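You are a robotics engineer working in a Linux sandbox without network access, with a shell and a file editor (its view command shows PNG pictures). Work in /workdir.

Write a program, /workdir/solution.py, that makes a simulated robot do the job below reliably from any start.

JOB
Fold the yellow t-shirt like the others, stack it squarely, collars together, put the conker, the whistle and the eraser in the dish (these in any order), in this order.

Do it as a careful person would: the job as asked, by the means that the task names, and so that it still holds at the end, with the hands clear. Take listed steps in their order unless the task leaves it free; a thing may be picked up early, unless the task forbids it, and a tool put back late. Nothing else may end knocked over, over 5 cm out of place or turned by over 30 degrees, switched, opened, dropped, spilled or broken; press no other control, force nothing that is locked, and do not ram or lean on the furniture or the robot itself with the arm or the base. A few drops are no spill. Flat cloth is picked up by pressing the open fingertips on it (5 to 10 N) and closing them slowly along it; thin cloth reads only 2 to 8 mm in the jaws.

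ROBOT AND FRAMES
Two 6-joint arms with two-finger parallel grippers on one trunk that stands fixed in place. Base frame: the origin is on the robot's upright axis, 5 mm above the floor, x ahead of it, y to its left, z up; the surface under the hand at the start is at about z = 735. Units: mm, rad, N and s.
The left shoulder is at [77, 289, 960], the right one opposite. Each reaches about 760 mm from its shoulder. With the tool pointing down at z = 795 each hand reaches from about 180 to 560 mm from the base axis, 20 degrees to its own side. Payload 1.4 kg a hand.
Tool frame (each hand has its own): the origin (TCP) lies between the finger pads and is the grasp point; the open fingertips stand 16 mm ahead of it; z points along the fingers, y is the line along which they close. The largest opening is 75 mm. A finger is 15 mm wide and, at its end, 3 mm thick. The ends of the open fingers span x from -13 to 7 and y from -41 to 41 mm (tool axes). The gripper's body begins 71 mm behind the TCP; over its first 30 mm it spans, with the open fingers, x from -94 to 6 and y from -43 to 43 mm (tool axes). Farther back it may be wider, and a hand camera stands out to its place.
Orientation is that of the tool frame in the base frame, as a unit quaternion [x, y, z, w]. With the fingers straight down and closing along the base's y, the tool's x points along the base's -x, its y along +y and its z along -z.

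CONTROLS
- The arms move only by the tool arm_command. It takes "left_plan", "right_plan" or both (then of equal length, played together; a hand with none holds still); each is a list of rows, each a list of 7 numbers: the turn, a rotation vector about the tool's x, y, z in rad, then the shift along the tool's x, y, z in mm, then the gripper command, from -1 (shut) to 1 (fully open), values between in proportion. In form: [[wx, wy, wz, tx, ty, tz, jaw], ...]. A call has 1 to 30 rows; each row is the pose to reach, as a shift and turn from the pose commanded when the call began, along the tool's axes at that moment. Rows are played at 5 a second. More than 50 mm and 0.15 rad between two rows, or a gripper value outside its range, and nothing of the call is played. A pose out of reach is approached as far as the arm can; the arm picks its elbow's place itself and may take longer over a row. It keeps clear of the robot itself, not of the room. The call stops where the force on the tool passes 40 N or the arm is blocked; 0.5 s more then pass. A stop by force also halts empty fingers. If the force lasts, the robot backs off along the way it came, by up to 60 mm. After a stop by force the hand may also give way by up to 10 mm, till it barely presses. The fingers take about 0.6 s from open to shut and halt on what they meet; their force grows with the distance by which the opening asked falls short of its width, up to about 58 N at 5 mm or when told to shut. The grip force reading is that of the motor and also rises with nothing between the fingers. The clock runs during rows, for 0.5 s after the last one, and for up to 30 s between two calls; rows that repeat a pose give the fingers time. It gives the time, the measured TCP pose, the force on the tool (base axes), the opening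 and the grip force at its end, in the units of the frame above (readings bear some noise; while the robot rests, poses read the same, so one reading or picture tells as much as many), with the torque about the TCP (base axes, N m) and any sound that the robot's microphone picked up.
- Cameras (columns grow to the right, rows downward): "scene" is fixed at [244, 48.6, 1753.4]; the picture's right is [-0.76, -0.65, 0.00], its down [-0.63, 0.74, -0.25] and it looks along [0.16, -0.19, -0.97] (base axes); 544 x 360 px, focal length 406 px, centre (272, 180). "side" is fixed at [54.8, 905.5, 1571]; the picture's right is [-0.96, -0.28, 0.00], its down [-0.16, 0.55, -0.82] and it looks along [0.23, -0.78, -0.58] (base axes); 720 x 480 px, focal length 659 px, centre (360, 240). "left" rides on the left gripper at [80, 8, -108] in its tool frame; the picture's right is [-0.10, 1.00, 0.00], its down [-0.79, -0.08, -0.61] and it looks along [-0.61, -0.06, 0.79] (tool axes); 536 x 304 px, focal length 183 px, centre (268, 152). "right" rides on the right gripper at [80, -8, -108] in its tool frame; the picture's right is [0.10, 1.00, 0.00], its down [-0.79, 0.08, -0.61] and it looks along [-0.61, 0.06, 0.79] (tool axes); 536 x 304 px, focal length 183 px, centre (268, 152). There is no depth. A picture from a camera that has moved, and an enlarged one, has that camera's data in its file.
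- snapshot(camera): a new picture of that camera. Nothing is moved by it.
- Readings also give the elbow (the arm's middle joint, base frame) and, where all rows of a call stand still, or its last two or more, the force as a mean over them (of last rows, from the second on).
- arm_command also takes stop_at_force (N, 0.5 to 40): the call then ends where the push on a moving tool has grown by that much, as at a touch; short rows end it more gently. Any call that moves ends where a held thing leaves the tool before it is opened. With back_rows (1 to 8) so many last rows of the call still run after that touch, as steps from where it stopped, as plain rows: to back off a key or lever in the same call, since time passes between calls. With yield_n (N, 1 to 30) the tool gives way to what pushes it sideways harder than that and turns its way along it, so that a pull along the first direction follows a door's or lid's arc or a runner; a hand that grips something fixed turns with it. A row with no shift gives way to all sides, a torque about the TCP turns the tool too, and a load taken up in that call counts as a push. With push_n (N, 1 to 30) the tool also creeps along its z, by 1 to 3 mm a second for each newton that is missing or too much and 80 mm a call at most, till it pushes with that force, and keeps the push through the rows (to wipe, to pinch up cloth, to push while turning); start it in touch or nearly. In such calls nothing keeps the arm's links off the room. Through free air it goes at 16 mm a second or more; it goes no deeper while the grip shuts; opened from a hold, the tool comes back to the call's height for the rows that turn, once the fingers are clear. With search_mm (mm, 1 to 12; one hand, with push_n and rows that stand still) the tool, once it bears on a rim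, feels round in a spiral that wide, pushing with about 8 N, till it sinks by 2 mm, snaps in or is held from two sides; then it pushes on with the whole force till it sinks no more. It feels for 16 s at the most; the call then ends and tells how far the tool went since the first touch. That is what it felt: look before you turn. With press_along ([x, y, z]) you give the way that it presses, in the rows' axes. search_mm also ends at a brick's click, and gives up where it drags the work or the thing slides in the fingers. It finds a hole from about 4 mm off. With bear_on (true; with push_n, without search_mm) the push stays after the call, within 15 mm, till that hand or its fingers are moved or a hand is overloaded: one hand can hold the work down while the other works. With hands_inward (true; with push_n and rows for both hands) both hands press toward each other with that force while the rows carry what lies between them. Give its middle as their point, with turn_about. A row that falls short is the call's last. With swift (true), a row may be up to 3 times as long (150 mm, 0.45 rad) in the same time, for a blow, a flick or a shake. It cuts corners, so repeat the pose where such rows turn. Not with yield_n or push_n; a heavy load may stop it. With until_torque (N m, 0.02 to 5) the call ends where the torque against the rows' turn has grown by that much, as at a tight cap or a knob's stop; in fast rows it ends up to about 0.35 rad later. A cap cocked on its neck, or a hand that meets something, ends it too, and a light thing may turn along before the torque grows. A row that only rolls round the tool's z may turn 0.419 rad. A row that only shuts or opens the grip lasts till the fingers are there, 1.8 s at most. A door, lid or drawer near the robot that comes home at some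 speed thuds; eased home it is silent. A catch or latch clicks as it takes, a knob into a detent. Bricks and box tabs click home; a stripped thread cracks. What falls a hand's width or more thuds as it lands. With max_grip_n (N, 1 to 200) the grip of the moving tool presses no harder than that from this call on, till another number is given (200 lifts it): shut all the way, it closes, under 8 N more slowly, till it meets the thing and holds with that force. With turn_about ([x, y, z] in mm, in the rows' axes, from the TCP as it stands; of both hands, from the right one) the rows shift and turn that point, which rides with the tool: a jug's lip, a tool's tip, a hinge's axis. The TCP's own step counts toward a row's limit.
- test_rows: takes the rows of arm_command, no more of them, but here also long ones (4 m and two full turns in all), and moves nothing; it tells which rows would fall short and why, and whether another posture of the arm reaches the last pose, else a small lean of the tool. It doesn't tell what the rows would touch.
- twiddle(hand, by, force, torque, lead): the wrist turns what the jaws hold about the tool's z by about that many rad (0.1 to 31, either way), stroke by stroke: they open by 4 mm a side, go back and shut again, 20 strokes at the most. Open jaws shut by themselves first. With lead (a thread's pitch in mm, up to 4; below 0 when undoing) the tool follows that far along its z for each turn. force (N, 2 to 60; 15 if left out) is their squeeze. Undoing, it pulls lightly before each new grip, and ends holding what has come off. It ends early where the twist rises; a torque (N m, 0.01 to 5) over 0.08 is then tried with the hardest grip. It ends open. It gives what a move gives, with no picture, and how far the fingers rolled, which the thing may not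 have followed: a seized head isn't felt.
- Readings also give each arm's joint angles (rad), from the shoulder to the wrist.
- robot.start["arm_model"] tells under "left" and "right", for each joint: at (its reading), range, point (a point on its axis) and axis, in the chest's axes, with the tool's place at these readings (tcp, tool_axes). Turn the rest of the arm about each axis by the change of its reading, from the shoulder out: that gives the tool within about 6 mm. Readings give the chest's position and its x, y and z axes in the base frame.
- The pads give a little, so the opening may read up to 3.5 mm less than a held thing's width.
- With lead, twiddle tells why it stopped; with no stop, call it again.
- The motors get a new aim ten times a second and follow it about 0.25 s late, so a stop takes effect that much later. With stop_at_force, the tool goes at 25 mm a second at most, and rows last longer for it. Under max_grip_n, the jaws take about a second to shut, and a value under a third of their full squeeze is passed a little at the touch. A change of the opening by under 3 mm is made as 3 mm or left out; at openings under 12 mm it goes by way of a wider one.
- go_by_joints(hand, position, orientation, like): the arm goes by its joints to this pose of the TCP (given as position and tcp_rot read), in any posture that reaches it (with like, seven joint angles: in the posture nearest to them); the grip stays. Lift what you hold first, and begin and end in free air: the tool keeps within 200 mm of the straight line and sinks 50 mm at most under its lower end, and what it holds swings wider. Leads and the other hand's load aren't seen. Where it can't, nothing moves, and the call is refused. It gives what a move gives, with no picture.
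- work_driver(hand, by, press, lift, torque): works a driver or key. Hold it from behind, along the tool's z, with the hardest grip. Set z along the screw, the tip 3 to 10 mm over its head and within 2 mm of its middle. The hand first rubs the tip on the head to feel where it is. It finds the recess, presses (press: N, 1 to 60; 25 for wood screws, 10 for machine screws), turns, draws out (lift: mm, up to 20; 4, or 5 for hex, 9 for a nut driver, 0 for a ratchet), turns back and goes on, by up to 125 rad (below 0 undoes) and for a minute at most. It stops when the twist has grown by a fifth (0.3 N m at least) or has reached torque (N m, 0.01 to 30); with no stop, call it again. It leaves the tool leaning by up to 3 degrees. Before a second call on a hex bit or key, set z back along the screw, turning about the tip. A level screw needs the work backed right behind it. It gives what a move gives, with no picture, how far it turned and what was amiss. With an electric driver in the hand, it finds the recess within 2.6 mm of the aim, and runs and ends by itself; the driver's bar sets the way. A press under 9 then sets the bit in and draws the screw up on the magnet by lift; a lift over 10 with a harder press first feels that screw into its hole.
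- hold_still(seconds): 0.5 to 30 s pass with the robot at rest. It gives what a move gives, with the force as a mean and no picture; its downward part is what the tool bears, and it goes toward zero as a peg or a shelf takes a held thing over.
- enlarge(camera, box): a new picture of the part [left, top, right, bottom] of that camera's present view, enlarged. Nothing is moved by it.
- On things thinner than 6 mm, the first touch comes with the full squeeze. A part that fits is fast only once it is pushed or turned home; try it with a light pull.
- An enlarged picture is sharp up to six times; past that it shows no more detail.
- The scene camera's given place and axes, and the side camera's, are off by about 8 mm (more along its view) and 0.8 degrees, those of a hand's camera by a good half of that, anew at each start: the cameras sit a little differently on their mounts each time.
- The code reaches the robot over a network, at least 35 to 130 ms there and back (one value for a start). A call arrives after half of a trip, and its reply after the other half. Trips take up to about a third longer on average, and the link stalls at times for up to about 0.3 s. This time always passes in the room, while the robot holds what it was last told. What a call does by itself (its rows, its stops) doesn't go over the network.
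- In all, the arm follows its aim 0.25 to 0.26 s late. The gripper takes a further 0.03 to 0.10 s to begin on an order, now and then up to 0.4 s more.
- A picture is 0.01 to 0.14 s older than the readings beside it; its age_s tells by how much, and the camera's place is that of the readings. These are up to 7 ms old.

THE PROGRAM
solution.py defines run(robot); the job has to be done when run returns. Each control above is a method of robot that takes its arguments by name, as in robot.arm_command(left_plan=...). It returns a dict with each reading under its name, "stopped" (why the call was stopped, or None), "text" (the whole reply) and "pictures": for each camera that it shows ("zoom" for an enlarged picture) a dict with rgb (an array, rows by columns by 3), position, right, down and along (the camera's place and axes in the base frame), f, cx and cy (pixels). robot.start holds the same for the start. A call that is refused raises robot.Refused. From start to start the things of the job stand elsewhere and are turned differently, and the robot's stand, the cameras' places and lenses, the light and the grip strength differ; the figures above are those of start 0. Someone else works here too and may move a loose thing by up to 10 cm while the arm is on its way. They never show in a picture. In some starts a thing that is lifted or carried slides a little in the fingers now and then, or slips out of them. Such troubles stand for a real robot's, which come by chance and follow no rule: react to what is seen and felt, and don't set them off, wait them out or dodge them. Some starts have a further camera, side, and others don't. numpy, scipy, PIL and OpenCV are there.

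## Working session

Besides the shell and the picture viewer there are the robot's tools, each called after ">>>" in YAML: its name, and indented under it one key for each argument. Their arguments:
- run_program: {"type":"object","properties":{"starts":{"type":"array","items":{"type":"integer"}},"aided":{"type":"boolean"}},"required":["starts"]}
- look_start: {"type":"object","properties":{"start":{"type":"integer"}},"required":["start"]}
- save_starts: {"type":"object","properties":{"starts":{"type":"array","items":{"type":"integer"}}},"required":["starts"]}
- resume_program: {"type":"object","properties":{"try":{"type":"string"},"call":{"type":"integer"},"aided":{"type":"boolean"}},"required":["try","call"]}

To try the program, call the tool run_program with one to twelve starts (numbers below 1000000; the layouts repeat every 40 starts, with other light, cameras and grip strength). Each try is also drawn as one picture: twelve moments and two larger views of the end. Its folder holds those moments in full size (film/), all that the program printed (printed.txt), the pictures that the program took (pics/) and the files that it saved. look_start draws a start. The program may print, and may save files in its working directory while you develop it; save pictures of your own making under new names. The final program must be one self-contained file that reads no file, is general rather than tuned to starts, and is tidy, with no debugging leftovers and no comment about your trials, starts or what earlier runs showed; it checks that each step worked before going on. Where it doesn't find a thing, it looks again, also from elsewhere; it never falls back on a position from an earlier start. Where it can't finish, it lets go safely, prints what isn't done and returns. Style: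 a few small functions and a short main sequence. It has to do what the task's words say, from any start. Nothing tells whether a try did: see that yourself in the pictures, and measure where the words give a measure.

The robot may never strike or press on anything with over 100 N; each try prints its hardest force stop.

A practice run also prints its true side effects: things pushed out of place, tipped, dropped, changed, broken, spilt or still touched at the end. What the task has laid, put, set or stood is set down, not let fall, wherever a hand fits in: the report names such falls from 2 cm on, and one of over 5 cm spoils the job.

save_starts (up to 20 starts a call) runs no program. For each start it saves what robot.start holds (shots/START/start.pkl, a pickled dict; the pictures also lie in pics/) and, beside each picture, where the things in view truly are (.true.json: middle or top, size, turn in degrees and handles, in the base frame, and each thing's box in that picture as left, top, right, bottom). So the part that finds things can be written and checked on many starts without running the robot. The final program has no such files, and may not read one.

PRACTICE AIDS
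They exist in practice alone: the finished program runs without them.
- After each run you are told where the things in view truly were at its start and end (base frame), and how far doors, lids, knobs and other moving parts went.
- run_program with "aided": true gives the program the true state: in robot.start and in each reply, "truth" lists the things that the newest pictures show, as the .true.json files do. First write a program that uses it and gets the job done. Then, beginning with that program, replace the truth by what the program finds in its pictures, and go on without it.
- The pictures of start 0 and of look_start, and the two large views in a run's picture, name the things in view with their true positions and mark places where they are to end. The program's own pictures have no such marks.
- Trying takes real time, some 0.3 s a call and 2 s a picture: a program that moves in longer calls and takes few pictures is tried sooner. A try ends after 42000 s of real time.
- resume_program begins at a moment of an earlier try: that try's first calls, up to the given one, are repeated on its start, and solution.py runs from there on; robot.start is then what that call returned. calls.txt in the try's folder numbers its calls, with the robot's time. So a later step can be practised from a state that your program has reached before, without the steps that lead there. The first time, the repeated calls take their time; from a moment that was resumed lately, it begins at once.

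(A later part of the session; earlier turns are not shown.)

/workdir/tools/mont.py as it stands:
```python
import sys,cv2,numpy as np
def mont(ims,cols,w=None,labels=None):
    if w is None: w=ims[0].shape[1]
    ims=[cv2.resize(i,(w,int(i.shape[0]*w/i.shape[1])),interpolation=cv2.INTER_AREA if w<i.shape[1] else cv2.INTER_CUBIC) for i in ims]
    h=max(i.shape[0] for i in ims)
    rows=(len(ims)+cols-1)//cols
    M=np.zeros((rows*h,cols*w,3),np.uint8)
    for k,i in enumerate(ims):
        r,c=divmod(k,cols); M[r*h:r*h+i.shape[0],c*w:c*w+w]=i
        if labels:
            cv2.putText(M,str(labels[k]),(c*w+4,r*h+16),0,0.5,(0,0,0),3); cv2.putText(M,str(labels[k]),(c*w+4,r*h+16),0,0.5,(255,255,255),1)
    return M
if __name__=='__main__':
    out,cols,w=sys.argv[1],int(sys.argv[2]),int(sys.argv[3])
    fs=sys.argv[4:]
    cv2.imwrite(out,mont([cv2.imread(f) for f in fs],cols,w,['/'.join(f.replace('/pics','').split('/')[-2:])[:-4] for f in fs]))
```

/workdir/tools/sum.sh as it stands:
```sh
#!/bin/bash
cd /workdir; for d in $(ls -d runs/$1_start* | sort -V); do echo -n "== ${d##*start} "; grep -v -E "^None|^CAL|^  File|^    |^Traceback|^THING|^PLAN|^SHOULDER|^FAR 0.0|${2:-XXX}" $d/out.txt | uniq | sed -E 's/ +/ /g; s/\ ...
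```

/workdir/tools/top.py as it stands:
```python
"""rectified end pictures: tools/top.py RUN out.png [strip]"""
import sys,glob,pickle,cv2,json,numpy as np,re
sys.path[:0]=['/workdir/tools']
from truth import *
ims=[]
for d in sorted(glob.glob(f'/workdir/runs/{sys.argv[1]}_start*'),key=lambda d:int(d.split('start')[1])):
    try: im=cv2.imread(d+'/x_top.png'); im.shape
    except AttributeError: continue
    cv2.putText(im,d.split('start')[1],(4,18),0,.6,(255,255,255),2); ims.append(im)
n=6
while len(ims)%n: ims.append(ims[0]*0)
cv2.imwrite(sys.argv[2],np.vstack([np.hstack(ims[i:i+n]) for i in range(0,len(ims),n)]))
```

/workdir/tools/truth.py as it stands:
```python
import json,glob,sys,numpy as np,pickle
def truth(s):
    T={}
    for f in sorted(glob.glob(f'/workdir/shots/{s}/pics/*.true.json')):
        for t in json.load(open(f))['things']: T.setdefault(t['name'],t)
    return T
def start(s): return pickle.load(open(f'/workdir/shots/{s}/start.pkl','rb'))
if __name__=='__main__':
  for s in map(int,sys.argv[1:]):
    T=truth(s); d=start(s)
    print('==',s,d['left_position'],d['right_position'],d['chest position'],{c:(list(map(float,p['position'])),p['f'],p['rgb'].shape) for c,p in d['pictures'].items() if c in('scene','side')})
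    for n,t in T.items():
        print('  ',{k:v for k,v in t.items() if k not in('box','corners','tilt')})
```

>>> run_program:
  starts: [0,1,2,3,4,5,6,7,8,9,12,14]
  aided: true

```text
start 0: the program ran to its end; ended at 143 s after 78 calls; force stops 0; side effects: none; picture: runs/012_start0/film.png
truly, at the start (base frame, mm): yellow t-shirt middle [524.0, 205.0, 737.0], its own corners (two of the hem, then the upper outer ends) [[325.0, 410.0, 737.0], [266.0, 82.0, 737.0], [592.0, -64.0, 738.0], [681.0, 433.0, 738.0]], the middle of its top edge [723.0, 169.0, 737.0], 100% lying open; conker middle [267.0, -93.0, 747.0], turned 78.0 degrees; finds dish top [281.0, -281.0, 739.0], turned -96.0 degrees; whistle middle [352.0, -82.0, 744.0], turned 168.0 degrees; eraser middle [427.0, -71.0, 743.0], turned -39.0 degrees; dish middle [281.0, -281.0, 749.0], turned -96.0 degrees; folded green t-shirt middle [486.0, -241.0, 787.0], turned -100.0 degrees; folded white t-shirt middle [488.0, -251.0, 766.0], turned -99.0 degrees; folded blue t-shirt middle [494.0, -248.0, 745.0], turned -102.0 degrees
truly, at the end (base frame, mm): yellow t-shirt middle [465.0, -244.0, 809.0], its own corners (two of the hem, then the upper outer ends) [[557.0, -169.0, 803.0], [525.0, -287.0, 799.0], [489.0, -239.0, 799.0], [523.0, -226.0, 798.0]], the middle of its top edge [577.0, -258.0, 799.0], 31% lying open; conker middle [267.0, -93.0, 747.0], turned 78.0 degrees; finds dish top [281.0, -281.0, 739.0], turned -96.0 degrees; whistle middle [352.0, -82.0, 744.0], turned 168.0 degrees; eraser middle [427.0, -71.0, 743.0], turned -39.0 degrees

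start 1: the program ran to its end; ended at 169 s after 85 calls; force stops 0; side effects: none; picture: runs/012_start1/film.png
truly, at the start (base frame, mm): yellow t-shirt middle [618.0, 228.0, 736.0], its own corners (two of the hem, then the upper outer ends) [[405.0, 417.0, 735.0], [371.0, 86.0, 736.0], [707.0, -35.0, 737.0], [758.0, 468.0, 737.0]], the middle of its top edge [820.0, 207.0, 735.0], 100% lying open; conker middle [363.0, -63.0, 746.0], turned 159.0 degrees; finds dish top [397.0, -254.0, 738.0], turned -97.0 degrees; whistle middle [442.0, -121.0, 743.0], turned -68.0 degrees; eraser middle [435.0, -34.0, 742.0], turned -79.0 degrees; dish middle [397.0, -254.0, 748.0], turned -97.0 degrees; folded green t-shirt middle [633.0, -180.0, 786.0], turned -91.0 degrees; folded white t-shirt middle [639.0, -186.0, 764.0], turned -90.0 degrees; folded blue t-shirt middle [642.0, -182.0, 744.0], turned -93.0 degrees
truly, at the end (base frame, mm): yellow t-shirt middle [603.0, -180.0, 813.0], its own corners (two of the hem, then the upper outer ends) [[705.0, -126.0, 798.0], [654.0, -152.0, 797.0], [603.0, -149.0, 797.0], [658.0, -191.0, 808.0]], the middle of its top edge [707.0, -189.0, 800.0], 27% lying open; conker middle [363.0, -63.0, 746.0], turned 159.0 degrees; finds dish top [397.0, -254.0, 738.0], turned -97.0 degrees; whistle middle [442.0, -121.0, 743.0], turned -68.0 degrees; eraser middle [435.0, -34.0, 742.0], turned -79.0 degrees

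start 2: the program ran to its end; ended at 210 s after 111 calls; force stops 0; side effects: none; picture: runs/012_start2/film.png
truly, at the start (base frame, mm): yellow t-shirt middle [587.0, 276.0, 749.0], its own corners (two of the hem, then the upper outer ends) [[360.0, 449.0, 749.0], [350.0, 117.0, 749.0], [693.0, 21.0, 750.0], [709.0, 525.0, 750.0]], the middle of its top edge [789.0, 270.0, 749.0], 100% lying open; conker middle [434.0, -116.0, 759.0], turned -83.0 degrees; finds dish top [423.0, -271.0, 751.0], turned -88.0 degrees; whistle middle [368.0, -9.0, 756.0], turned -33.0 degrees; eraser middle [437.0, -16.0, 755.0], turned 12.0 degrees; dish middle [423.0, -271.0, 761.0], turned -88.0 degrees
truly, at the end (base frame, mm): yellow t-shirt middle [616.0, -207.0, 821.0], its own corners (two of the hem, then the upper outer ends) [[713.0, -109.0, 790.0], [692.0, -242.0, 811.0], [627.0, -188.0, 811.0], [675.0, -186.0, 811.0]], the middle of its top edge [716.0, -221.0, 811.0], 30% lying open; conker middle [434.0, -116.0, 759.0], turned -83.0 degrees; finds dish top [423.0, -271.0, 751.0], turned -88.0 degrees; whistle middle [402.0, -142.0, 756.0], turned -76.0 degrees; eraser middle [467.0, -168.0, 755.0], turned -87.0 degrees

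start 3: the program ran to its end; ended at 155 s after 83 calls; force stops 0; side effects: none; picture: runs/012_start3/film.png
truly, at the start (base frame, mm): yellow t-shirt middle [546.0, 248.0, 747.0], its own corners (two of the hem, then the upper outer ends) [[324.0, 427.0, 746.0], [305.0, 95.0, 747.0], [647.0, -10.0, 747.0], [675.0, 494.0, 747.0]], the middle of its top edge [749.0, 237.0, 746.0], 100% lying open; conker middle [379.0, -108.0, 756.0], turned 124.0 degrees; finds dish top [390.0, -218.0, 748.0], turned -94.0 degrees; whistle middle [331.0, -36.0, 753.0], turned -136.0 degrees; eraser middle [412.0, -39.0, 752.0], turned 18.0 degrees; dish middle [390.0, -218.0, 758.0], turned -94.0 degrees; folded green t-shirt middle [595.0, -153.0, 796.0], turned -86.0 degrees; folded white t-shirt middle [601.0, -156.0, 775.0], turned -85.0 degrees; folded blue t-shirt middle [606.0, -152.0, 754.0], turned -87.0 degrees
truly, at the end (base frame, mm): yellow t-shirt middle [587.0, -153.0, 817.0], its own corners (two of the hem, then the upper outer ends) [[654.0, -38.0, 755.0], [667.0, -205.0, 826.0], [634.0, -143.0, 819.0], [660.0, -79.0, 810.0]], the middle of its top edge [711.0, -187.0, 808.0], 35% lying open; conker middle [379.0, -108.0, 756.0], turned 124.0 degrees; finds dish top [390.0, -218.0, 748.0], turned -94.0 degrees; whistle middle [331.0, -36.0, 753.0], turned -136.0 degrees; eraser middle [412.0, -39.0, 752.0], turned 18.0 degrees
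truly, parts that move: lever nutcracker lever turns from 0 (shut) to 100 (open) degrees: -0 at the start, -0 to -0 on the way, -0 at the end

start 4: the program ran to its end; ended at 202 s after 106 calls; force stops 0; side effects: none; picture: runs/012_start4/film.png
truly, at the start (base frame, mm): yellow t-shirt middle [546.0, 333.0, 743.0], its own corners (two of the hem, then the upper outer ends) [[325.0, 514.0, 742.0], [304.0, 182.0, 743.0], [645.0, 74.0, 744.0], [677.0, 578.0, 744.0]], the middle of its top edge [748.0, 320.0, 742.0], 100% lying open; conker middle [417.0, 73.0, 753.0], turned -129.0 degrees; finds dish top [341.0, -154.0, 745.0], turned -88.0 degrees; whistle middle [371.0, -31.0, 750.0], turned -123.0 degrees; eraser middle [297.0, -43.0, 749.0], turned -108.0 degrees; dish middle [341.0, -154.0, 755.0], turned -88.0 degrees; folded green t-shirt middle [574.0, -101.0, 793.0], turned -92.0 degrees; folded white t-shirt middle [577.0, -109.0, 771.0], turned -91.0 degrees; folded blue t-shirt middle [583.0, -105.0, 751.0], turned -94.0 degrees
truly, at the end (base frame, mm): yellow t-shirt middle [538.0, -105.0, 813.0], its own corners (two of the hem, then the upper outer ends) [[644.0, -50.0, 805.0], [577.0, -93.0, 804.0], [544.0, -91.0, 804.0], [598.0, -89.0, 804.0]], the middle of its top edge [648.0, -103.0, 805.0], 33% lying open; conker middle [411.0, -78.0, 753.0], turned -105.0 degrees; finds dish top [341.0, -154.0, 745.0], turned -88.0 degrees; whistle middle [371.0, -31.0, 750.0], turned -123.0 degrees; eraser middle [297.0, -43.0, 749.0], turned -108.0 degrees

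start 5: the program ran to its end; ended at 144 s after 78 calls; force stops 0; side effects: none; picture: runs/012_start5/film.png
truly, at the start (base frame, mm): yellow t-shirt middle [576.0, 228.0, 745.0], its own corners (two of the hem, then the upper outer ends) [[353.0, 407.0, 744.0], [336.0, 74.0, 745.0], [677.0, -30.0, 746.0], [703.0, 474.0, 746.0]], the middle of its top edge [778.0, 218.0, 744.0], 100% lying open; conker middle [433.0, -119.0, 755.0], turned -101.0 degrees; finds dish top [390.0, -280.0, 747.0], turned -103.0 degrees; whistle middle [353.0, -150.0, 752.0], turned 149.0 degrees; eraser middle [390.0, -10.0, 751.0], turned 122.0 degrees; dish middle [390.0, -280.0, 757.0], turned -103.0 degrees
truly, at the end (base frame, mm): yellow t-shirt middle [579.0, -227.0, 817.0], its own corners (two of the hem, then the upper outer ends) [[659.0, -126.0, 816.0], [662.0, -270.0, 807.0], [590.0, -210.0, 806.0], [623.0, -206.0, 806.0]], the middle of its top edge [682.0, -225.0, 807.0], 31% lying open; conker middle [433.0, -119.0, 755.0], turned -101.0 degrees; finds dish top [390.0, -280.0, 747.0], turned -103.0 degrees; whistle middle [353.0, -150.0, 752.0], turned 149.0 degrees; eraser middle [390.0, -10.0, 751.0], turned 122.0 degrees

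start 6: the program ran to its end; ended at 163 s after 85 calls; force stops 0; side effects: none; picture: runs/012_start6/film.png
truly, at the start (base frame, mm): yellow t-shirt middle [518.0, 432.0, 738.0], its own corners (two of the hem, then the upper outer ends) [[278.0, 587.0, 738.0], [295.0, 254.0, 739.0], [645.0, 186.0, 739.0], [620.0, 690.0, 739.0]], the middle of its top edge [720.0, 443.0, 738.0], 100% lying open; conker middle [421.0, 157.0, 748.0], turned -109.0 degrees; finds dish top [386.0, -63.0, 740.0], turned -81.0 degrees; whistle middle [494.0, 158.0, 745.0], turned 3.0 degrees; eraser middle [293.0, 208.0, 744.0], turned -80.0 degrees; dish middle [386.0, -63.0, 750.0], turned -81.0 degrees; folded green t-shirt middle [595.0, -19.0, 788.0], turned -85.0 degrees; folded white t-shirt middle [599.0, -26.0, 767.0], turned -84.0 degrees; folded blue t-shirt middle [604.0, -21.0, 746.0], turned -86.0 degrees
truly, at the end (base frame, mm): yellow t-shirt middle [559.0, -23.0, 808.0], its own corners (two of the hem, then the upper outer ends) [[651.0, 29.0, 800.0], [595.0, -16.0, 800.0], [563.0, -7.0, 799.0], [632.0, 33.0, 800.0]], the middle of its top edge [677.0, -14.0, 800.0], 33% lying open; conker middle [408.0, 131.0, 748.0], turned -38.0 degrees; finds dish top [386.0, -63.0, 740.0], turned -81.0 degrees; whistle middle [433.0, 117.0, 745.0], turned -75.0 degrees; eraser middle [378.0, 232.0, 744.0], turned -82.0 degrees

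start 7: the program ran to its end; ended at 146 s after 78 calls; force stops 0; side effects: none; picture: runs/012_start7/film.png
truly, at the start (base frame, mm): yellow t-shirt middle [592.0, 191.0, 737.0], its own corners (two of the hem, then the upper outer ends) [[381.0, 383.0, 737.0], [342.0, 53.0, 737.0], [676.0, -73.0, 738.0], [735.0, 428.0, 738.0]], the middle of its top edge [793.0, 167.0, 737.0], 100% lying open; conker middle [335.0, -158.0, 747.0], turned 176.0 degrees; finds dish top [379.0, -309.0, 739.0], turned -93.0 degrees; whistle middle [349.0, -57.0, 744.0], turned -10.0 degrees; eraser middle [424.0, -48.0, 743.0], turned -29.0 degrees; dish middle [379.0, -309.0, 749.0], turned -93.0 degrees; folded green t-shirt middle [582.0, -209.0, 787.0], turned -91.0 degrees; folded white t-shirt middle [588.0, -214.0, 766.0], turned -90.0 degrees; folded blue t-shirt middle [592.0, -210.0, 745.0], turned -92.0 degrees
truly, at the end (base frame, mm): yellow t-shirt middle [549.0, -211.0, 809.0], its own corners (two of the hem, then the upper outer ends) [[641.0, -144.0, 799.0], [587.0, -202.0, 799.0], [576.0, -197.0, 798.0], [601.0, -210.0, 800.0]], the middle of its top edge [661.0, -211.0, 801.0], 31% lying open; conker middle [335.0, -158.0, 747.0], turned 176.0 degrees; finds dish top [379.0, -309.0, 739.0], turned -93.0 degrees; whistle middle [349.0, -57.0, 744.0], turned -10.0 degrees; eraser middle [424.0, -48.0, 743.0], turned -29.0 degrees

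start 8: the program ran to its end; ended at 204 s after 104 calls; force stops 0; side effects: none; picture: runs/012_start8/film.png
truly, at the start (base frame, mm): yellow t-shirt middle [506.0, 297.0, 751.0], its own corners (two of the hem, then the upper outer ends) [[271.0, 458.0, 750.0], [278.0, 126.0, 751.0], [626.0, 47.0, 751.0], [616.0, 551.0, 751.0]], the middle of its top edge [709.0, 301.0, 750.0], 100% lying open; conker middle [394.0, -104.0, 760.0], turned -7.0 degrees; finds dish top [362.0, -211.0, 752.0], turned -80.0 degrees; whistle middle [317.0, 35.0, 757.0], turned 61.0 degrees; eraser middle [389.0, 41.0, 756.0], turned 10.0 degrees; dish middle [362.0, -211.0, 762.0], turned -80.0 degrees
truly, at the end (base frame, mm): yellow t-shirt middle [549.0, -104.0, 824.0], its own corners (two of the hem, then the upper outer ends) [[638.0, -48.0, 812.0], [592.0, -79.0, 812.0], [559.0, -78.0, 812.0], [614.0, -89.0, 814.0]], the middle of its top edge [662.0, -88.0, 815.0], 31% lying open; conker middle [394.0, -104.0, 760.0], turned -7.0 degrees; finds dish top [362.0, -211.0, 752.0], turned -80.0 degrees; whistle middle [390.0, -23.0, 757.0], turned 122.0 degrees; eraser middle [330.0, -63.0, 756.0], turned 99.0 degrees

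start 9: the program ran to its end; ended at 150 s after 83 calls; force stops 0; side effects: none; picture: runs/012_start9/film.png
truly, at the start (base frame, mm): yellow t-shirt middle [470.0, 291.0, 736.0], its own corners (two of the hem, then the upper outer ends) [[252.0, 475.0, 735.0], [226.0, 143.0, 736.0], [564.0, 31.0, 736.0], [604.0, 534.0, 736.0]], the middle of its top edge [672.0, 275.0, 735.0], 100% lying open; conker middle [294.0, -64.0, 745.0], turned 30.0 degrees; finds dish top [290.0, -250.0, 737.0], turned 77.0 degrees; whistle middle [286.0, -1.0, 742.0], turned 174.0 degrees; eraser middle [355.0, 2.0, 741.0], turned -32.0 degrees; folded green t-shirt middle [509.0, -185.0, 785.0], turned -91.0 degrees; dish middle [290.0, -250.0, 747.0], turned 77.0 degrees; folded white t-shirt middle [514.0, -192.0, 764.0], turned -90.0 degrees; folded blue t-shirt middle [518.0, -188.0, 743.0], turned -92.0 degrees
truly, at the end (base frame, mm): yellow t-shirt middle [488.0, -176.0, 810.0], its own corners (two of the hem, then the upper outer ends) [[574.0, -130.0, 808.0], [581.0, -275.0, 803.0], [550.0, -190.0, 806.0], [545.0, -178.0, 804.0]], the middle of its top edge [603.0, -159.0, 797.0], 32% lying open; conker middle [294.0, -64.0, 745.0], turned 30.0 degrees; finds dish top [290.0, -250.0, 737.0], turned 77.0 degrees; whistle middle [286.0, -1.0, 742.0], turned 174.0 degrees; eraser middle [355.0, 2.0, 741.0], turned -32.0 degrees

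start 12: the program ran to its end; ended at 111 s after 58 calls; force stops 0; side effects: none; picture: runs/012_start12/film.png
truly, at the start (base frame, mm): yellow t-shirt middle [483.0, 201.0, 742.0], its own corners (two of the hem, then the upper outer ends) [[271.0, 393.0, 741.0], [234.0, 62.0, 742.0], [569.0, -62.0, 743.0], [625.0, 439.0, 743.0]], the middle of its top edge [684.0, 179.0, 741.0], 100% lying open; conker middle [401.0, -21.0, 752.0], turned 74.0 degrees; finds dish top [280.0, -260.0, 744.0], turned -102.0 degrees; whistle middle [245.0, -112.0, 749.0], turned -158.0 degrees; eraser middle [286.0, -17.0, 748.0], turned 10.0 degrees; folded green t-shirt middle [493.0, -196.0, 792.0], turned -83.0 degrees; folded white t-shirt middle [500.0, -197.0, 770.0], turned -82.0 degrees; dish middle [280.0, -260.0, 754.0], turned -102.0 degrees; folded blue t-shirt middle [505.0, -190.0, 750.0], turned -85.0 degrees; folding card middle [769.0, -175.0, 872.0], turned -90.0 degrees
truly, at the end (base frame, mm): yellow t-shirt middle [430.0, 174.0, 749.0], its own corners (two of the hem, then the upper outer ends) [[553.0, 67.0, 741.0], [247.0, 130.0, 745.0], [284.0, 105.0, 747.0], [595.0, 148.0, 741.0]], the middle of its top edge [412.0, 58.0, 741.0], 47% lying open; conker middle [401.0, -21.0, 752.0], turned 74.0 degrees; finds dish top [280.0, -260.0, 744.0], turned -102.0 degrees; whistle middle [245.0, -112.0, 749.0], turned -158.0 degrees; eraser middle [286.0, -17.0, 748.0], turned 10.0 degrees; folded green t-shirt middle [493.0, -196.0, 792.0], turned -83.0 degrees; folded white t-shirt middle [500.0, -197.0, 770.0], turned -82.0 degrees; folded blue t-shirt middle [505.0, -190.0, 750.0], turned -85.0 degrees; folding card middle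 [769.0, -175.0, 872.0], turned -90.0 degrees; dish middle [280.0, -260.0, 754.0], turned -102.0 degrees

start 14: the program ran to its end; ended at 160 s after 83 calls; force stops 0; side effects: none; picture: runs/012_start14/film.png
truly, at the start (base frame, mm): yellow t-shirt middle [479.0, 170.0, 735.0], its own corners (two of the hem, then the upper outer ends) [[278.0, 372.0, 734.0], [223.0, 44.0, 735.0], [551.0, -97.0, 735.0], [633.0, 401.0, 735.0]], the middle of its top edge [679.0, 137.0, 734.0], 100% lying open; conker middle [304.0, -75.0, 744.0], turned -6.0 degrees; finds dish top [268.0, -314.0, 736.0], turned -96.0 degrees; whistle middle [381.0, -30.0, 741.0], turned -143.0 degrees; eraser middle [390.0, -100.0, 740.0], turned -112.0 degrees; folded green t-shirt middle [471.0, -276.0, 784.0], turned -90.0 degrees; folded white t-shirt middle [478.0, -278.0, 763.0], turned -89.0 degrees; dish middle [268.0, -314.0, 746.0], turned -96.0 degrees; folded blue t-shirt middle [483.0, -274.0, 742.0], turned -91.0 degrees; folding card middle [742.0, -218.0, 865.0], turned -97.0 degrees
truly, at the end (base frame, mm): yellow t-shirt middle [459.0, -267.0, 807.0], its own corners (two of the hem, then the upper outer ends) [[542.0, -210.0, 804.0], [552.0, -375.0, 803.0], [525.0, -268.0, 801.0], [520.0, -244.0, 808.0]], the middle of its top edge [580.0, -253.0, 796.0], 33% lying open; conker middle [304.0, -75.0, 744.0], turned -6.0 degrees; finds dish top [268.0, -314.0, 736.0], turned -96.0 degrees; whistle middle [381.0, -30.0, 741.0], turned -143.0 degrees; eraser middle [390.0, -100.0, 740.0], turned -112.0 degrees; dish middle [268.0, -314.0, 746.0], turned -96.0 degrees
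truly, parts that move: lever nutcracker lever turns from 0 (shut) to 100 (open) degrees: -0 at the start, -0 to -0 on the way, -0 at the end
```

```bash
cd /workdir && tools/sum.sh 012 && python3 tools/top.py 012 view/a.png
```

```text
== 0 {}|Pl 0 3.5 3.5 76 14 [-1 1 1]|Pr 0 3.5 3.5 76 22 [3 6 6]|HOLD 3.5 3.3|HALF [331 -10] -1 214 430|half [[414,154,2],[411,-170,3],[404,-138,12],[339,184,1]] neck [443 -4 2] top 35 0.5|Pr 0 4.4 4.4 -1 30 [ 2 25 9]|Pl 0 6.4 6.2 -91 24 [0 1 1]|HOLD 4.6 4.2|end [[56,74,68],[40,-48,64],[-2,-5,64],[30,13,63]] neck [ 88 -12 64] top 106 0.31|FINAL [-125 -113] [107 118] [232 231]|
== 1 {'zr': 180}|Pl 0 3.8 3.8 80 14 [-2 -1 -5]|Pr 0 2.4 2.4 50 30 [-4 4 1]|HOLD 3.5 2.4|HALF [328 -8] -1 222 429|half [[427,168,-3],[430,-118,-43],[391,-113,5],[335,182,-3]] neck [448 10 -0] top 38 0.48|Pr 0 4.5 4.2 -1 34 [-1 26 4]|Pl 0 5.2 5.2 -91 24 [-1 0 -4]|HOLD 4.5 3.8|end [[75,50,60],[24,24,59],[-27,28,59],[28,-15,70]] neck [ 77 -13 62] top 122 0.27|FINAL [-126 -98] [ 89 107] [215 205]|
== 2 {}|Pl 0 3.6 3.6 84 14 [-1 0 -1]|Pr 0 3.6 3.3 84 36 [2 3 2]|HOLD 3.3 3.3|HALF [324 -10] -4 218 430|half [[427,152,2],[422,-121,-41],[350,-141,-118],[337,175,1]] neck [439 -5 3] top 25 0.48|Pr 0 4.8 4.8 6 30 [-2 22 4]|Pl 0 5.1 5.1 -84 24 [ 2 -1 0]|HOLD 4.5 4.5|end [[61,94,43],[43,-40,64],[-23,13,64],[25,16,64]] neck [ 67 -18 64] top 109 0.3|FINAL [-123 -115] [ 90 121] [213 236]|
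== 3 OLD|Pr 0 6.9 2.6 82 38 [-3 2 3]|Pl 0 5.0 4.6 -12 34 [-2 1 -3]|HOLD 4.6 2.6|STRIP [208.3 -3.2 8 ] 6.8 len 439 widths [182 179 182 185 186 169 146 131 132]|Pl 0 4.6 4.3 -71 20 [-20 -4 -3]|Pr 0 6.3 6.3 59 28 [-10 8 1]|HOLD 4.0 5.9|end [[73,109,11],[69,-58,82],[43,7,75],[75,68,66]] neck [115 -44 64] top 101 0.35|FINAL [-116 -121] [132 135] [248 256]|
== 4 {'zr': 200}|Pl 0 3.6 3.6 81 14 [-1 1 1]|Pr 0 3.2 3.1 56 28 [-3 3 -3]|HOLD 3.5 3.1|HALF [327 -10] -2 222 430|half [[421,163,-2],[424,-160,-2],[390,-141,5],[332,181,-2]] neck [436 2 0] top 30 0.5|Pr 0 4.8 4.5 -2 30 [-4 21 -1]|Pl 0 6.2 6.2 -92 24 [ 0 -1 1]|HOLD 4.9 4.2|end [[73,53,61],[7,8,60],[-26,9,60],[28,12,60]] neck [78 -0 61] top 97 0.33|FINAL [-144 -115] [ 98 116] [242 230]|
== 5 {}|Pl 0 3.3 3.3 82 14 [-1 1 0]|Pr 0 3.0 3.0 67 38 [-1 4 2]|HOLD 3.0 2.6|HALF [332 -1] -2 217 431|half [[412,149,2],[404,-138,-15],[330,-158,-92],[328,166,2]] neck [432 -6 3] top 26 0.49|Pr 0 5.9 4.6 -2 32 [-0 25 4]|Pl 0 5.3 5.0 -92 24 [-1 -0 1]|HOLD 4.6 4.3|end [[57,97,74],[53,-47,65],[-16,16,64],[17,19,64]] neck [75 -4 65] top 105 0.31|FINAL [-123 -123] [ 96 113] [219 236]|
== 6 {}|Pl 0 3.1 3.1 87 14 [-3 1 -2]|Pr 0 2.9 2.9 77 24 [-7 -2 -5]|HOLD 2.9 2.9|HALF [328 -6] 0 218 424|half [[417,167,-2],[403,-138,8],[332,-169,-58],[354,192,-3]] neck [438 12 16] top 36 0.49|Pr 0 4.0 3.8 5 38 [-6 19 -5]|Pl 0 4.8 4.8 -90 24 [-3 -3 -3]|HOLD 4.4 3.8|end [[69,37,60],[8,-2,60],[-22,10,59],[50,43,60]] neck [90 -8 60] top 103 0.33|FINAL [-160 -117] [101 129] [261 246]|
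== 7 {'tr': 5,'hr': 70}|Pl 0 3.4 3.4 78 14 [ 1 1 -2]|Pr 0 3.1 3.1 68 32 [-2 2 -2]|HOLD 3.1 2.9|HALF [331 -10] -2 217 431|half [[413,161,1],[386,-119,-8],[353,-142,-107],[330,177,0]] neck [434 4 2] top 22 0.48|Pr 0 4.4 4.2 -2 30 [-1 23 -0]|Pl 0 6.5 6.5 -92 24 [-4 1 -0]|HOLD 4.7 3.9|end [[66,69,63],[12,10,63],[1,15,62],[27,2,64]] neck [87 2 65] top 100 0.31|FINAL [-151 -120] [ 98 108] [249 228]|
== 8 {'tight': 10}|Pl 0 3.4 3.2 87 14 [-1 0 -1]|Pr 0 3.1 3.0 72 38 [-1 3 3]|HOLD 3.2 2.9|HALF [328 -1] 0 216 432|half [[425,153,3],[420,-162,0],[400,-152,6],[342,173,-1]] neck [444 -0 -0] top 28 0.5|Pr 0 4.2 4.0 0 36 [ 0 24 5]|Pl 0 6.1 4.9 -90 24 [-6 -0 -2]|HOLD 4.7 3.8|end [[71,26,62],[20,5,62],[-12,12,62],[40,-9,64]] neck [ 87 -18 65] top 104 0.31|FINAL [-130 -113] [104 107] [234 220]|
== 9 OLD|Pr 0 2.8 2.8 80 38 [-5 2 2]|Pl 0 3.6 3.6 -8 34 [-1 0 1]|HOLD 3.6 2.8|STRIP [209.7 -5.1 8 ] 5.3 len 433 widths [186 187 189 196 197 194 190 173 163]|Pl 0 4.8 4.8 -61 20 [-17 -8 0]|Pr 0 5.0 4.8 69 28 [-15 5 -3]|HOLD 4.6 4.8|end [[69,51,74],[77,-94,69],[45,-9,72],[40,3,70]] neck [98 22 63] top 106 0.32|FINAL [-123 -114] [109 126] [232 239]|
== 12 {'gM': 45,'zr': 180}|Pl 0 6.7 3.1 80 14 [-4 -2 -3]|Pr 0 3.1 3.1 80 14 [-2 3 2]|HOLD 2.7 2.9|HALF [328 -3] -2 426 432|half [[424,137,0],[374,-171,4],[397,-133,6],[341,176,0]] neck [439 -3 0] top 32 0.47|<run_path>.Trouble: a move ended early: stopped in row 21 (left hand): the arm was blocked (arm near the other arm); the commanded pose is now the measured one|
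== 14 OLD|Pr 0 3.1 3.1 76 38 [-3 2 3]|Pl 0 3.7 3.7 -22 34 [-1 -1 1]|HOLD 3.7 3.1|STRIP [207.9 -3.1 8 ] 1.0 len 442 widths [177 182 187 192 194 191 184 179 210]|Pl 0 4.4 4.4 -69 20 [-17 -5 -2]|Pr 0 4.8 4.4 61 28 [-14 8 -1]|HOLD 4.1 4.4|end [[72,68,70],[80,-97,69],[54,10,67],[50,34,74]] neck [110 24 62] top 103 0.33|FINAL [-113 -113] [123 125] [236 239]|[ WARN:0@0.050] global loadsave.cpp:275 findDecoder imread_('/workdir/runs/012_start12/x_top.png'): can't open/read file: check file path/integrity
```

View /workdir/view/a.png

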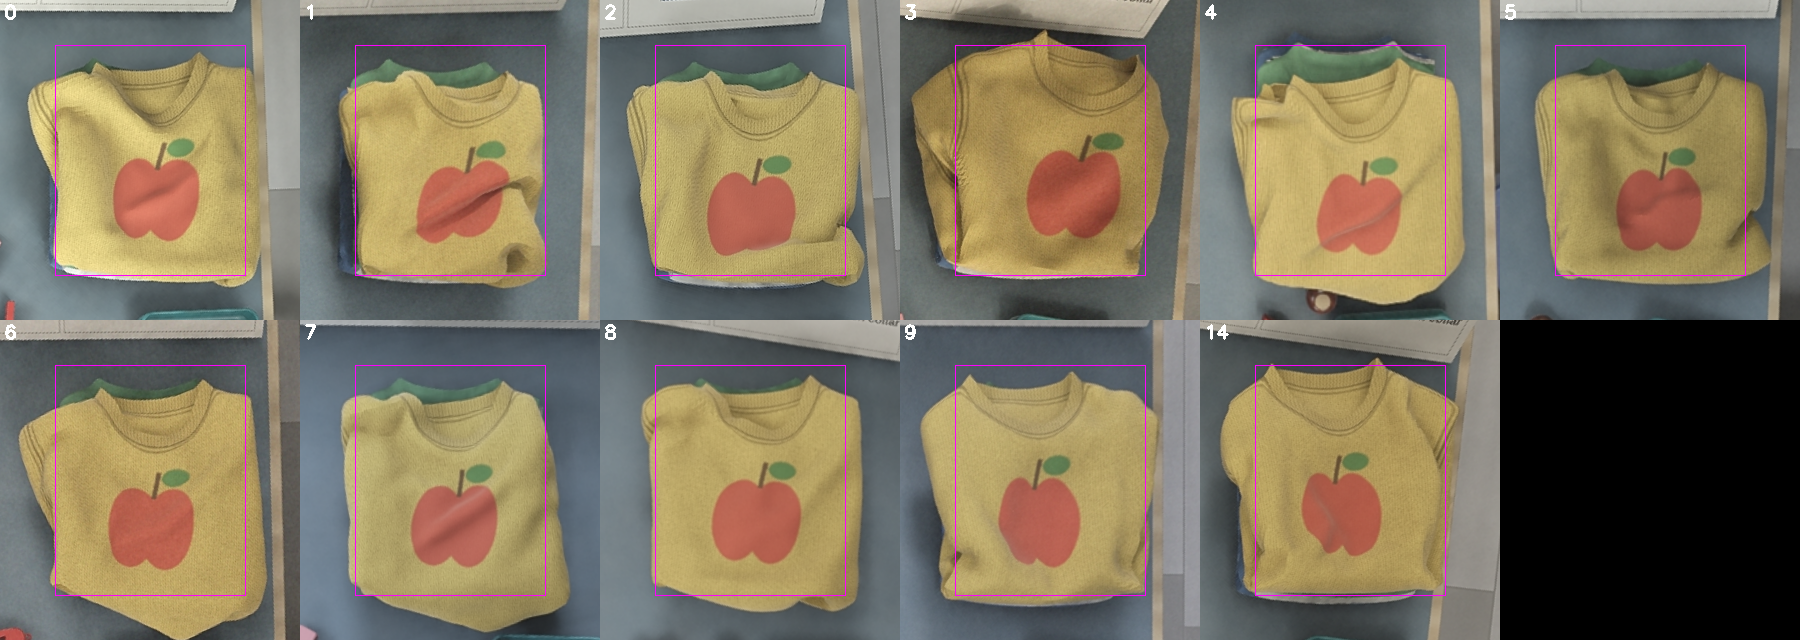

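```bash
cd /workdir && python3 tools/mont.py view/a.png 3 600 $(for s in 0 1 2 4 5 6 7 8 12; do echo runs/012_start$s/x_3half_scene.png; done); ls runs/012_start*/x_6hang*; python3 tools/mont.py view/b.png 4 480 $(for s in 0 1 2 4 6 7 8; do ls runs/012_start$s/x_{6hang,7over,8laid,9end}_side.png 2>/dev/null; done | head -16)
```

```text
runs/012_start0/x_6hang_side.png
runs/012_start1/x_6hang_side.png
runs/012_start14/x_6hang_side.png
runs/012_start2/x_6hang_side.png
runs/012_start3/x_6hang_side.png
runs/012_start4/x_6hang_side.png
runs/012_start5/x_6hang_side.png
runs/012_start6/x_6hang_side.png
runs/012_start7/x_6hang_side.png
runs/012_start8/x_6hang_side.png
runs/012_start9/x_6hang_side.png
```

View /workdir/view/a.png

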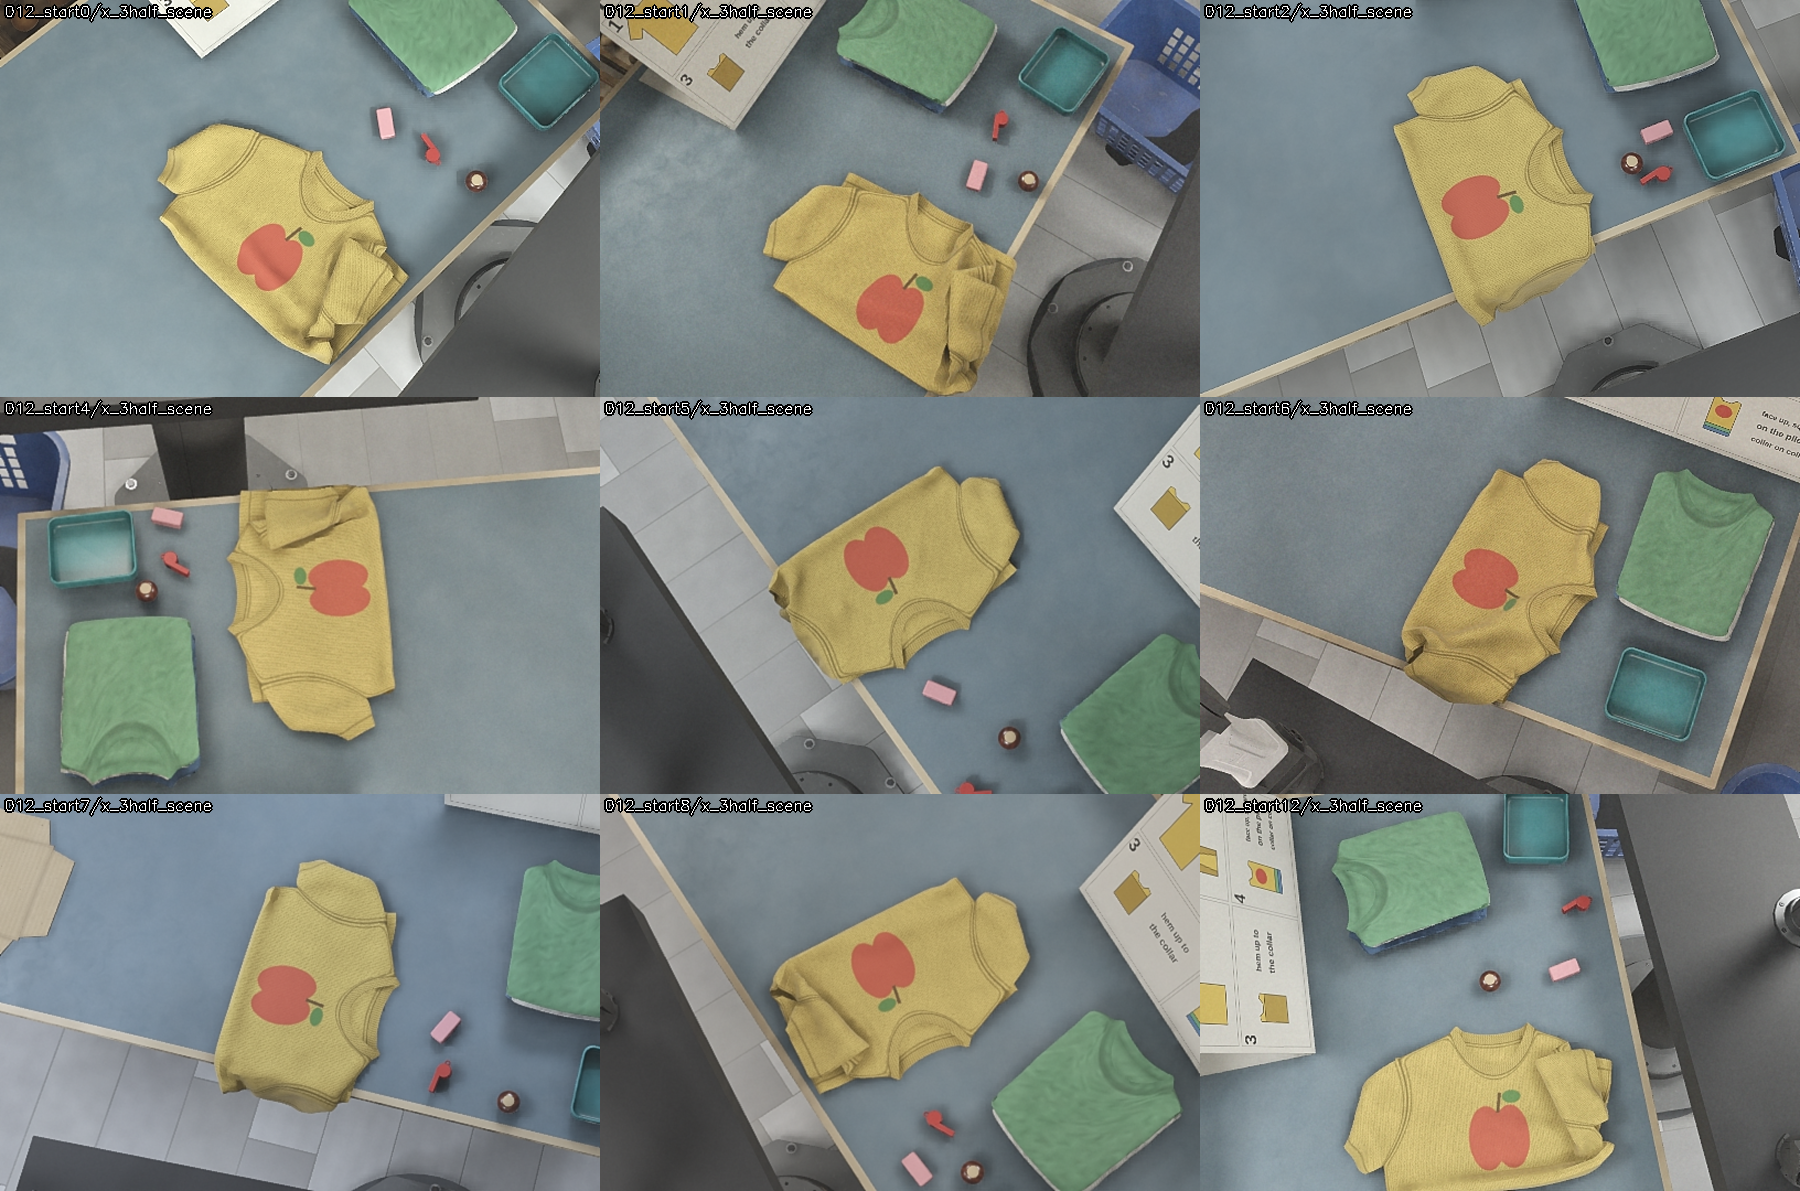

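View /workdir/view/b.png

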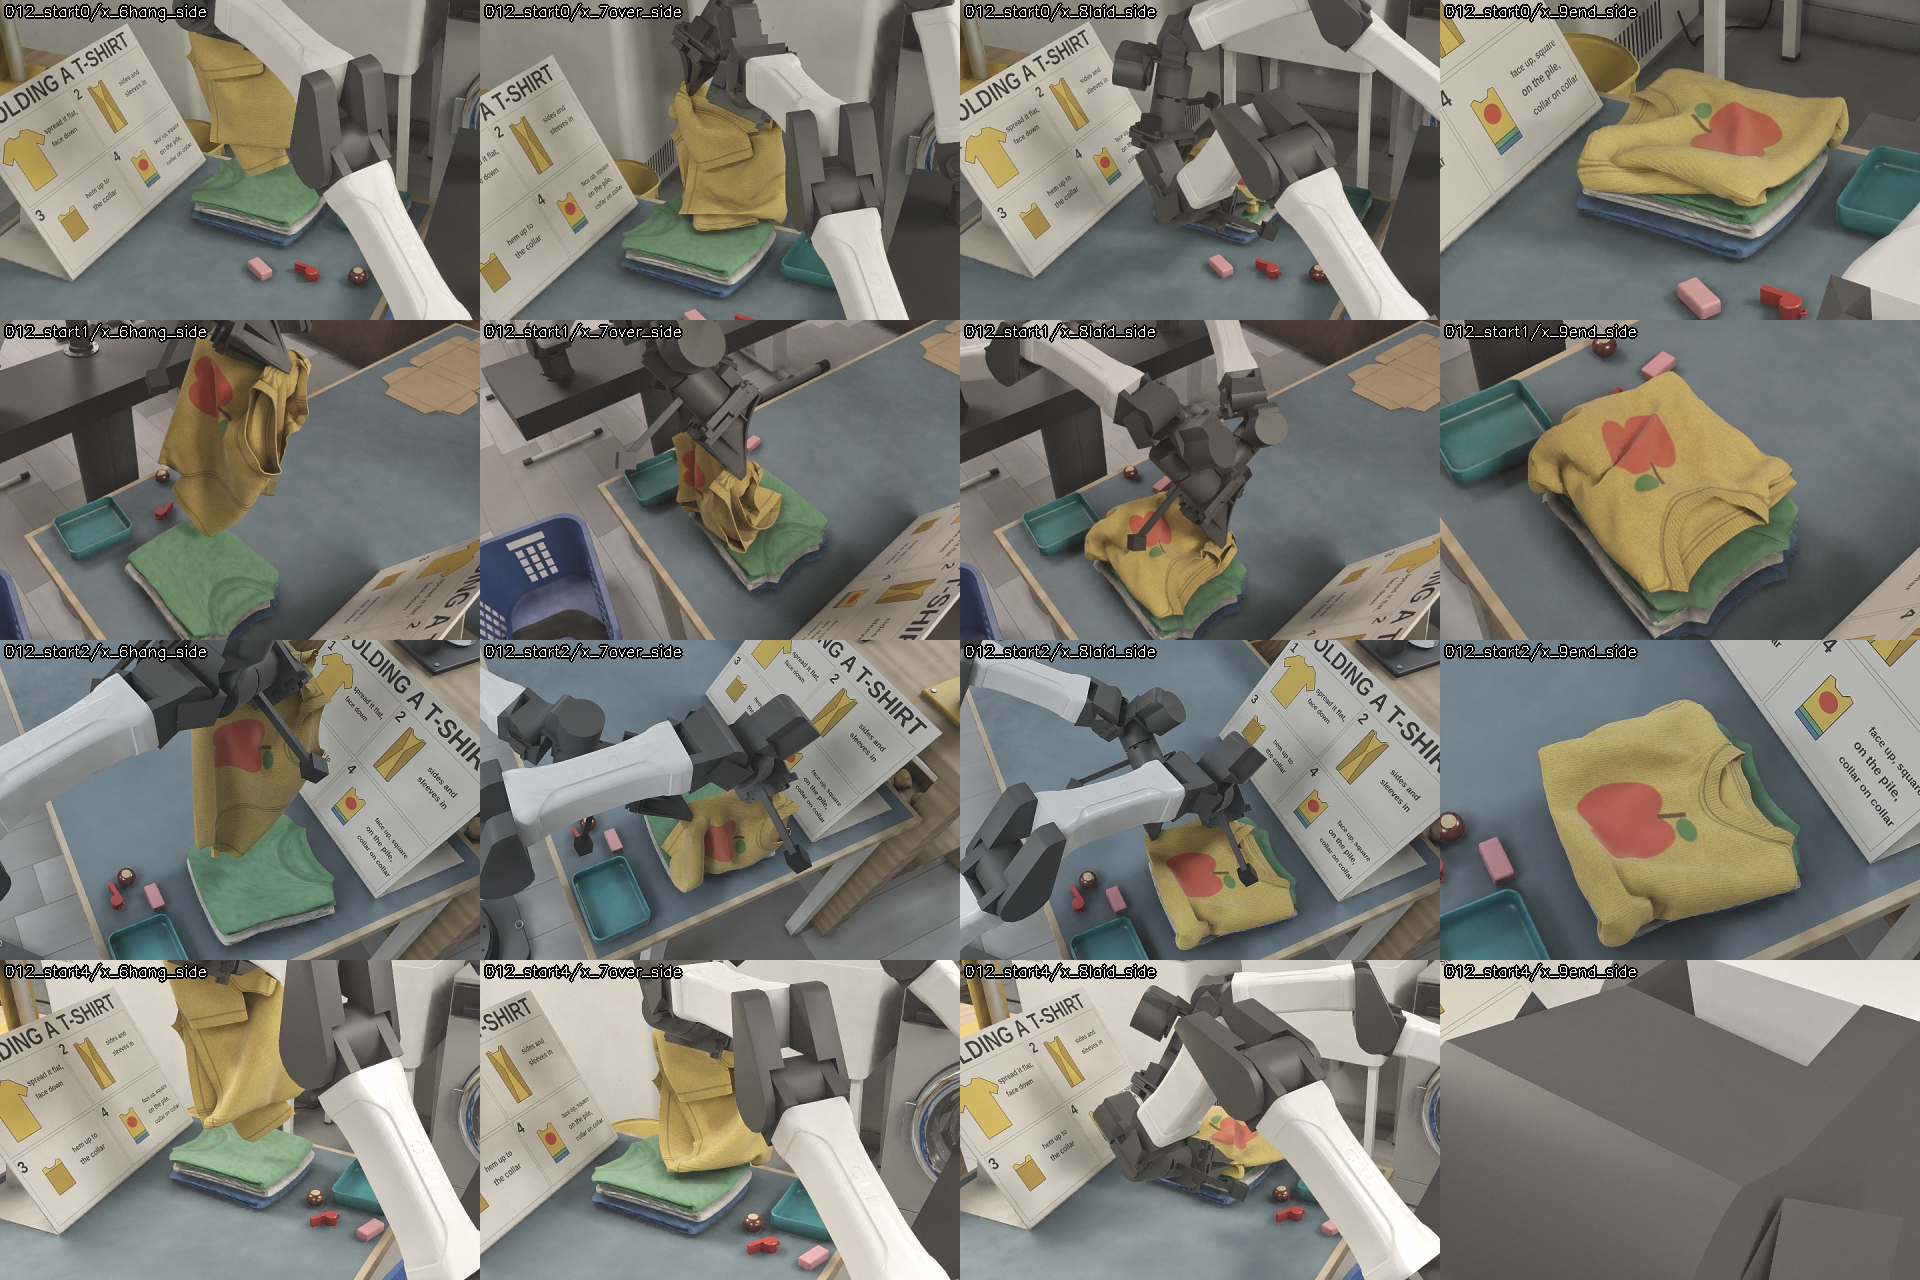

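```bash
cd /workdir && ls runs/012_start7/x_*; python3 tools/mont.py view/b.png 4 480 $(for s in 5 6 7 8; do ls runs/012_start$s/x_{6hang,7over,9end}_side.png; ls runs/012_start$s/x_p3_right.png; done | head -16)
```

```text
runs/012_start7/x_2hang_side.png
runs/012_start7/x_3half_scene.png
runs/012_start7/x_6hang_side.png
runs/012_start7/x_7over_side.png
runs/012_start7/x_8laid_side.png
runs/012_start7/x_9end_scene.png
runs/012_start7/x_9end_side.png
runs/012_start7/x_p1_left.png
runs/012_start7/x_p2_right.png
runs/012_start7/x_p3_right.png
runs/012_start7/x_p4_left.png
runs/012_start7/x_top.png
```

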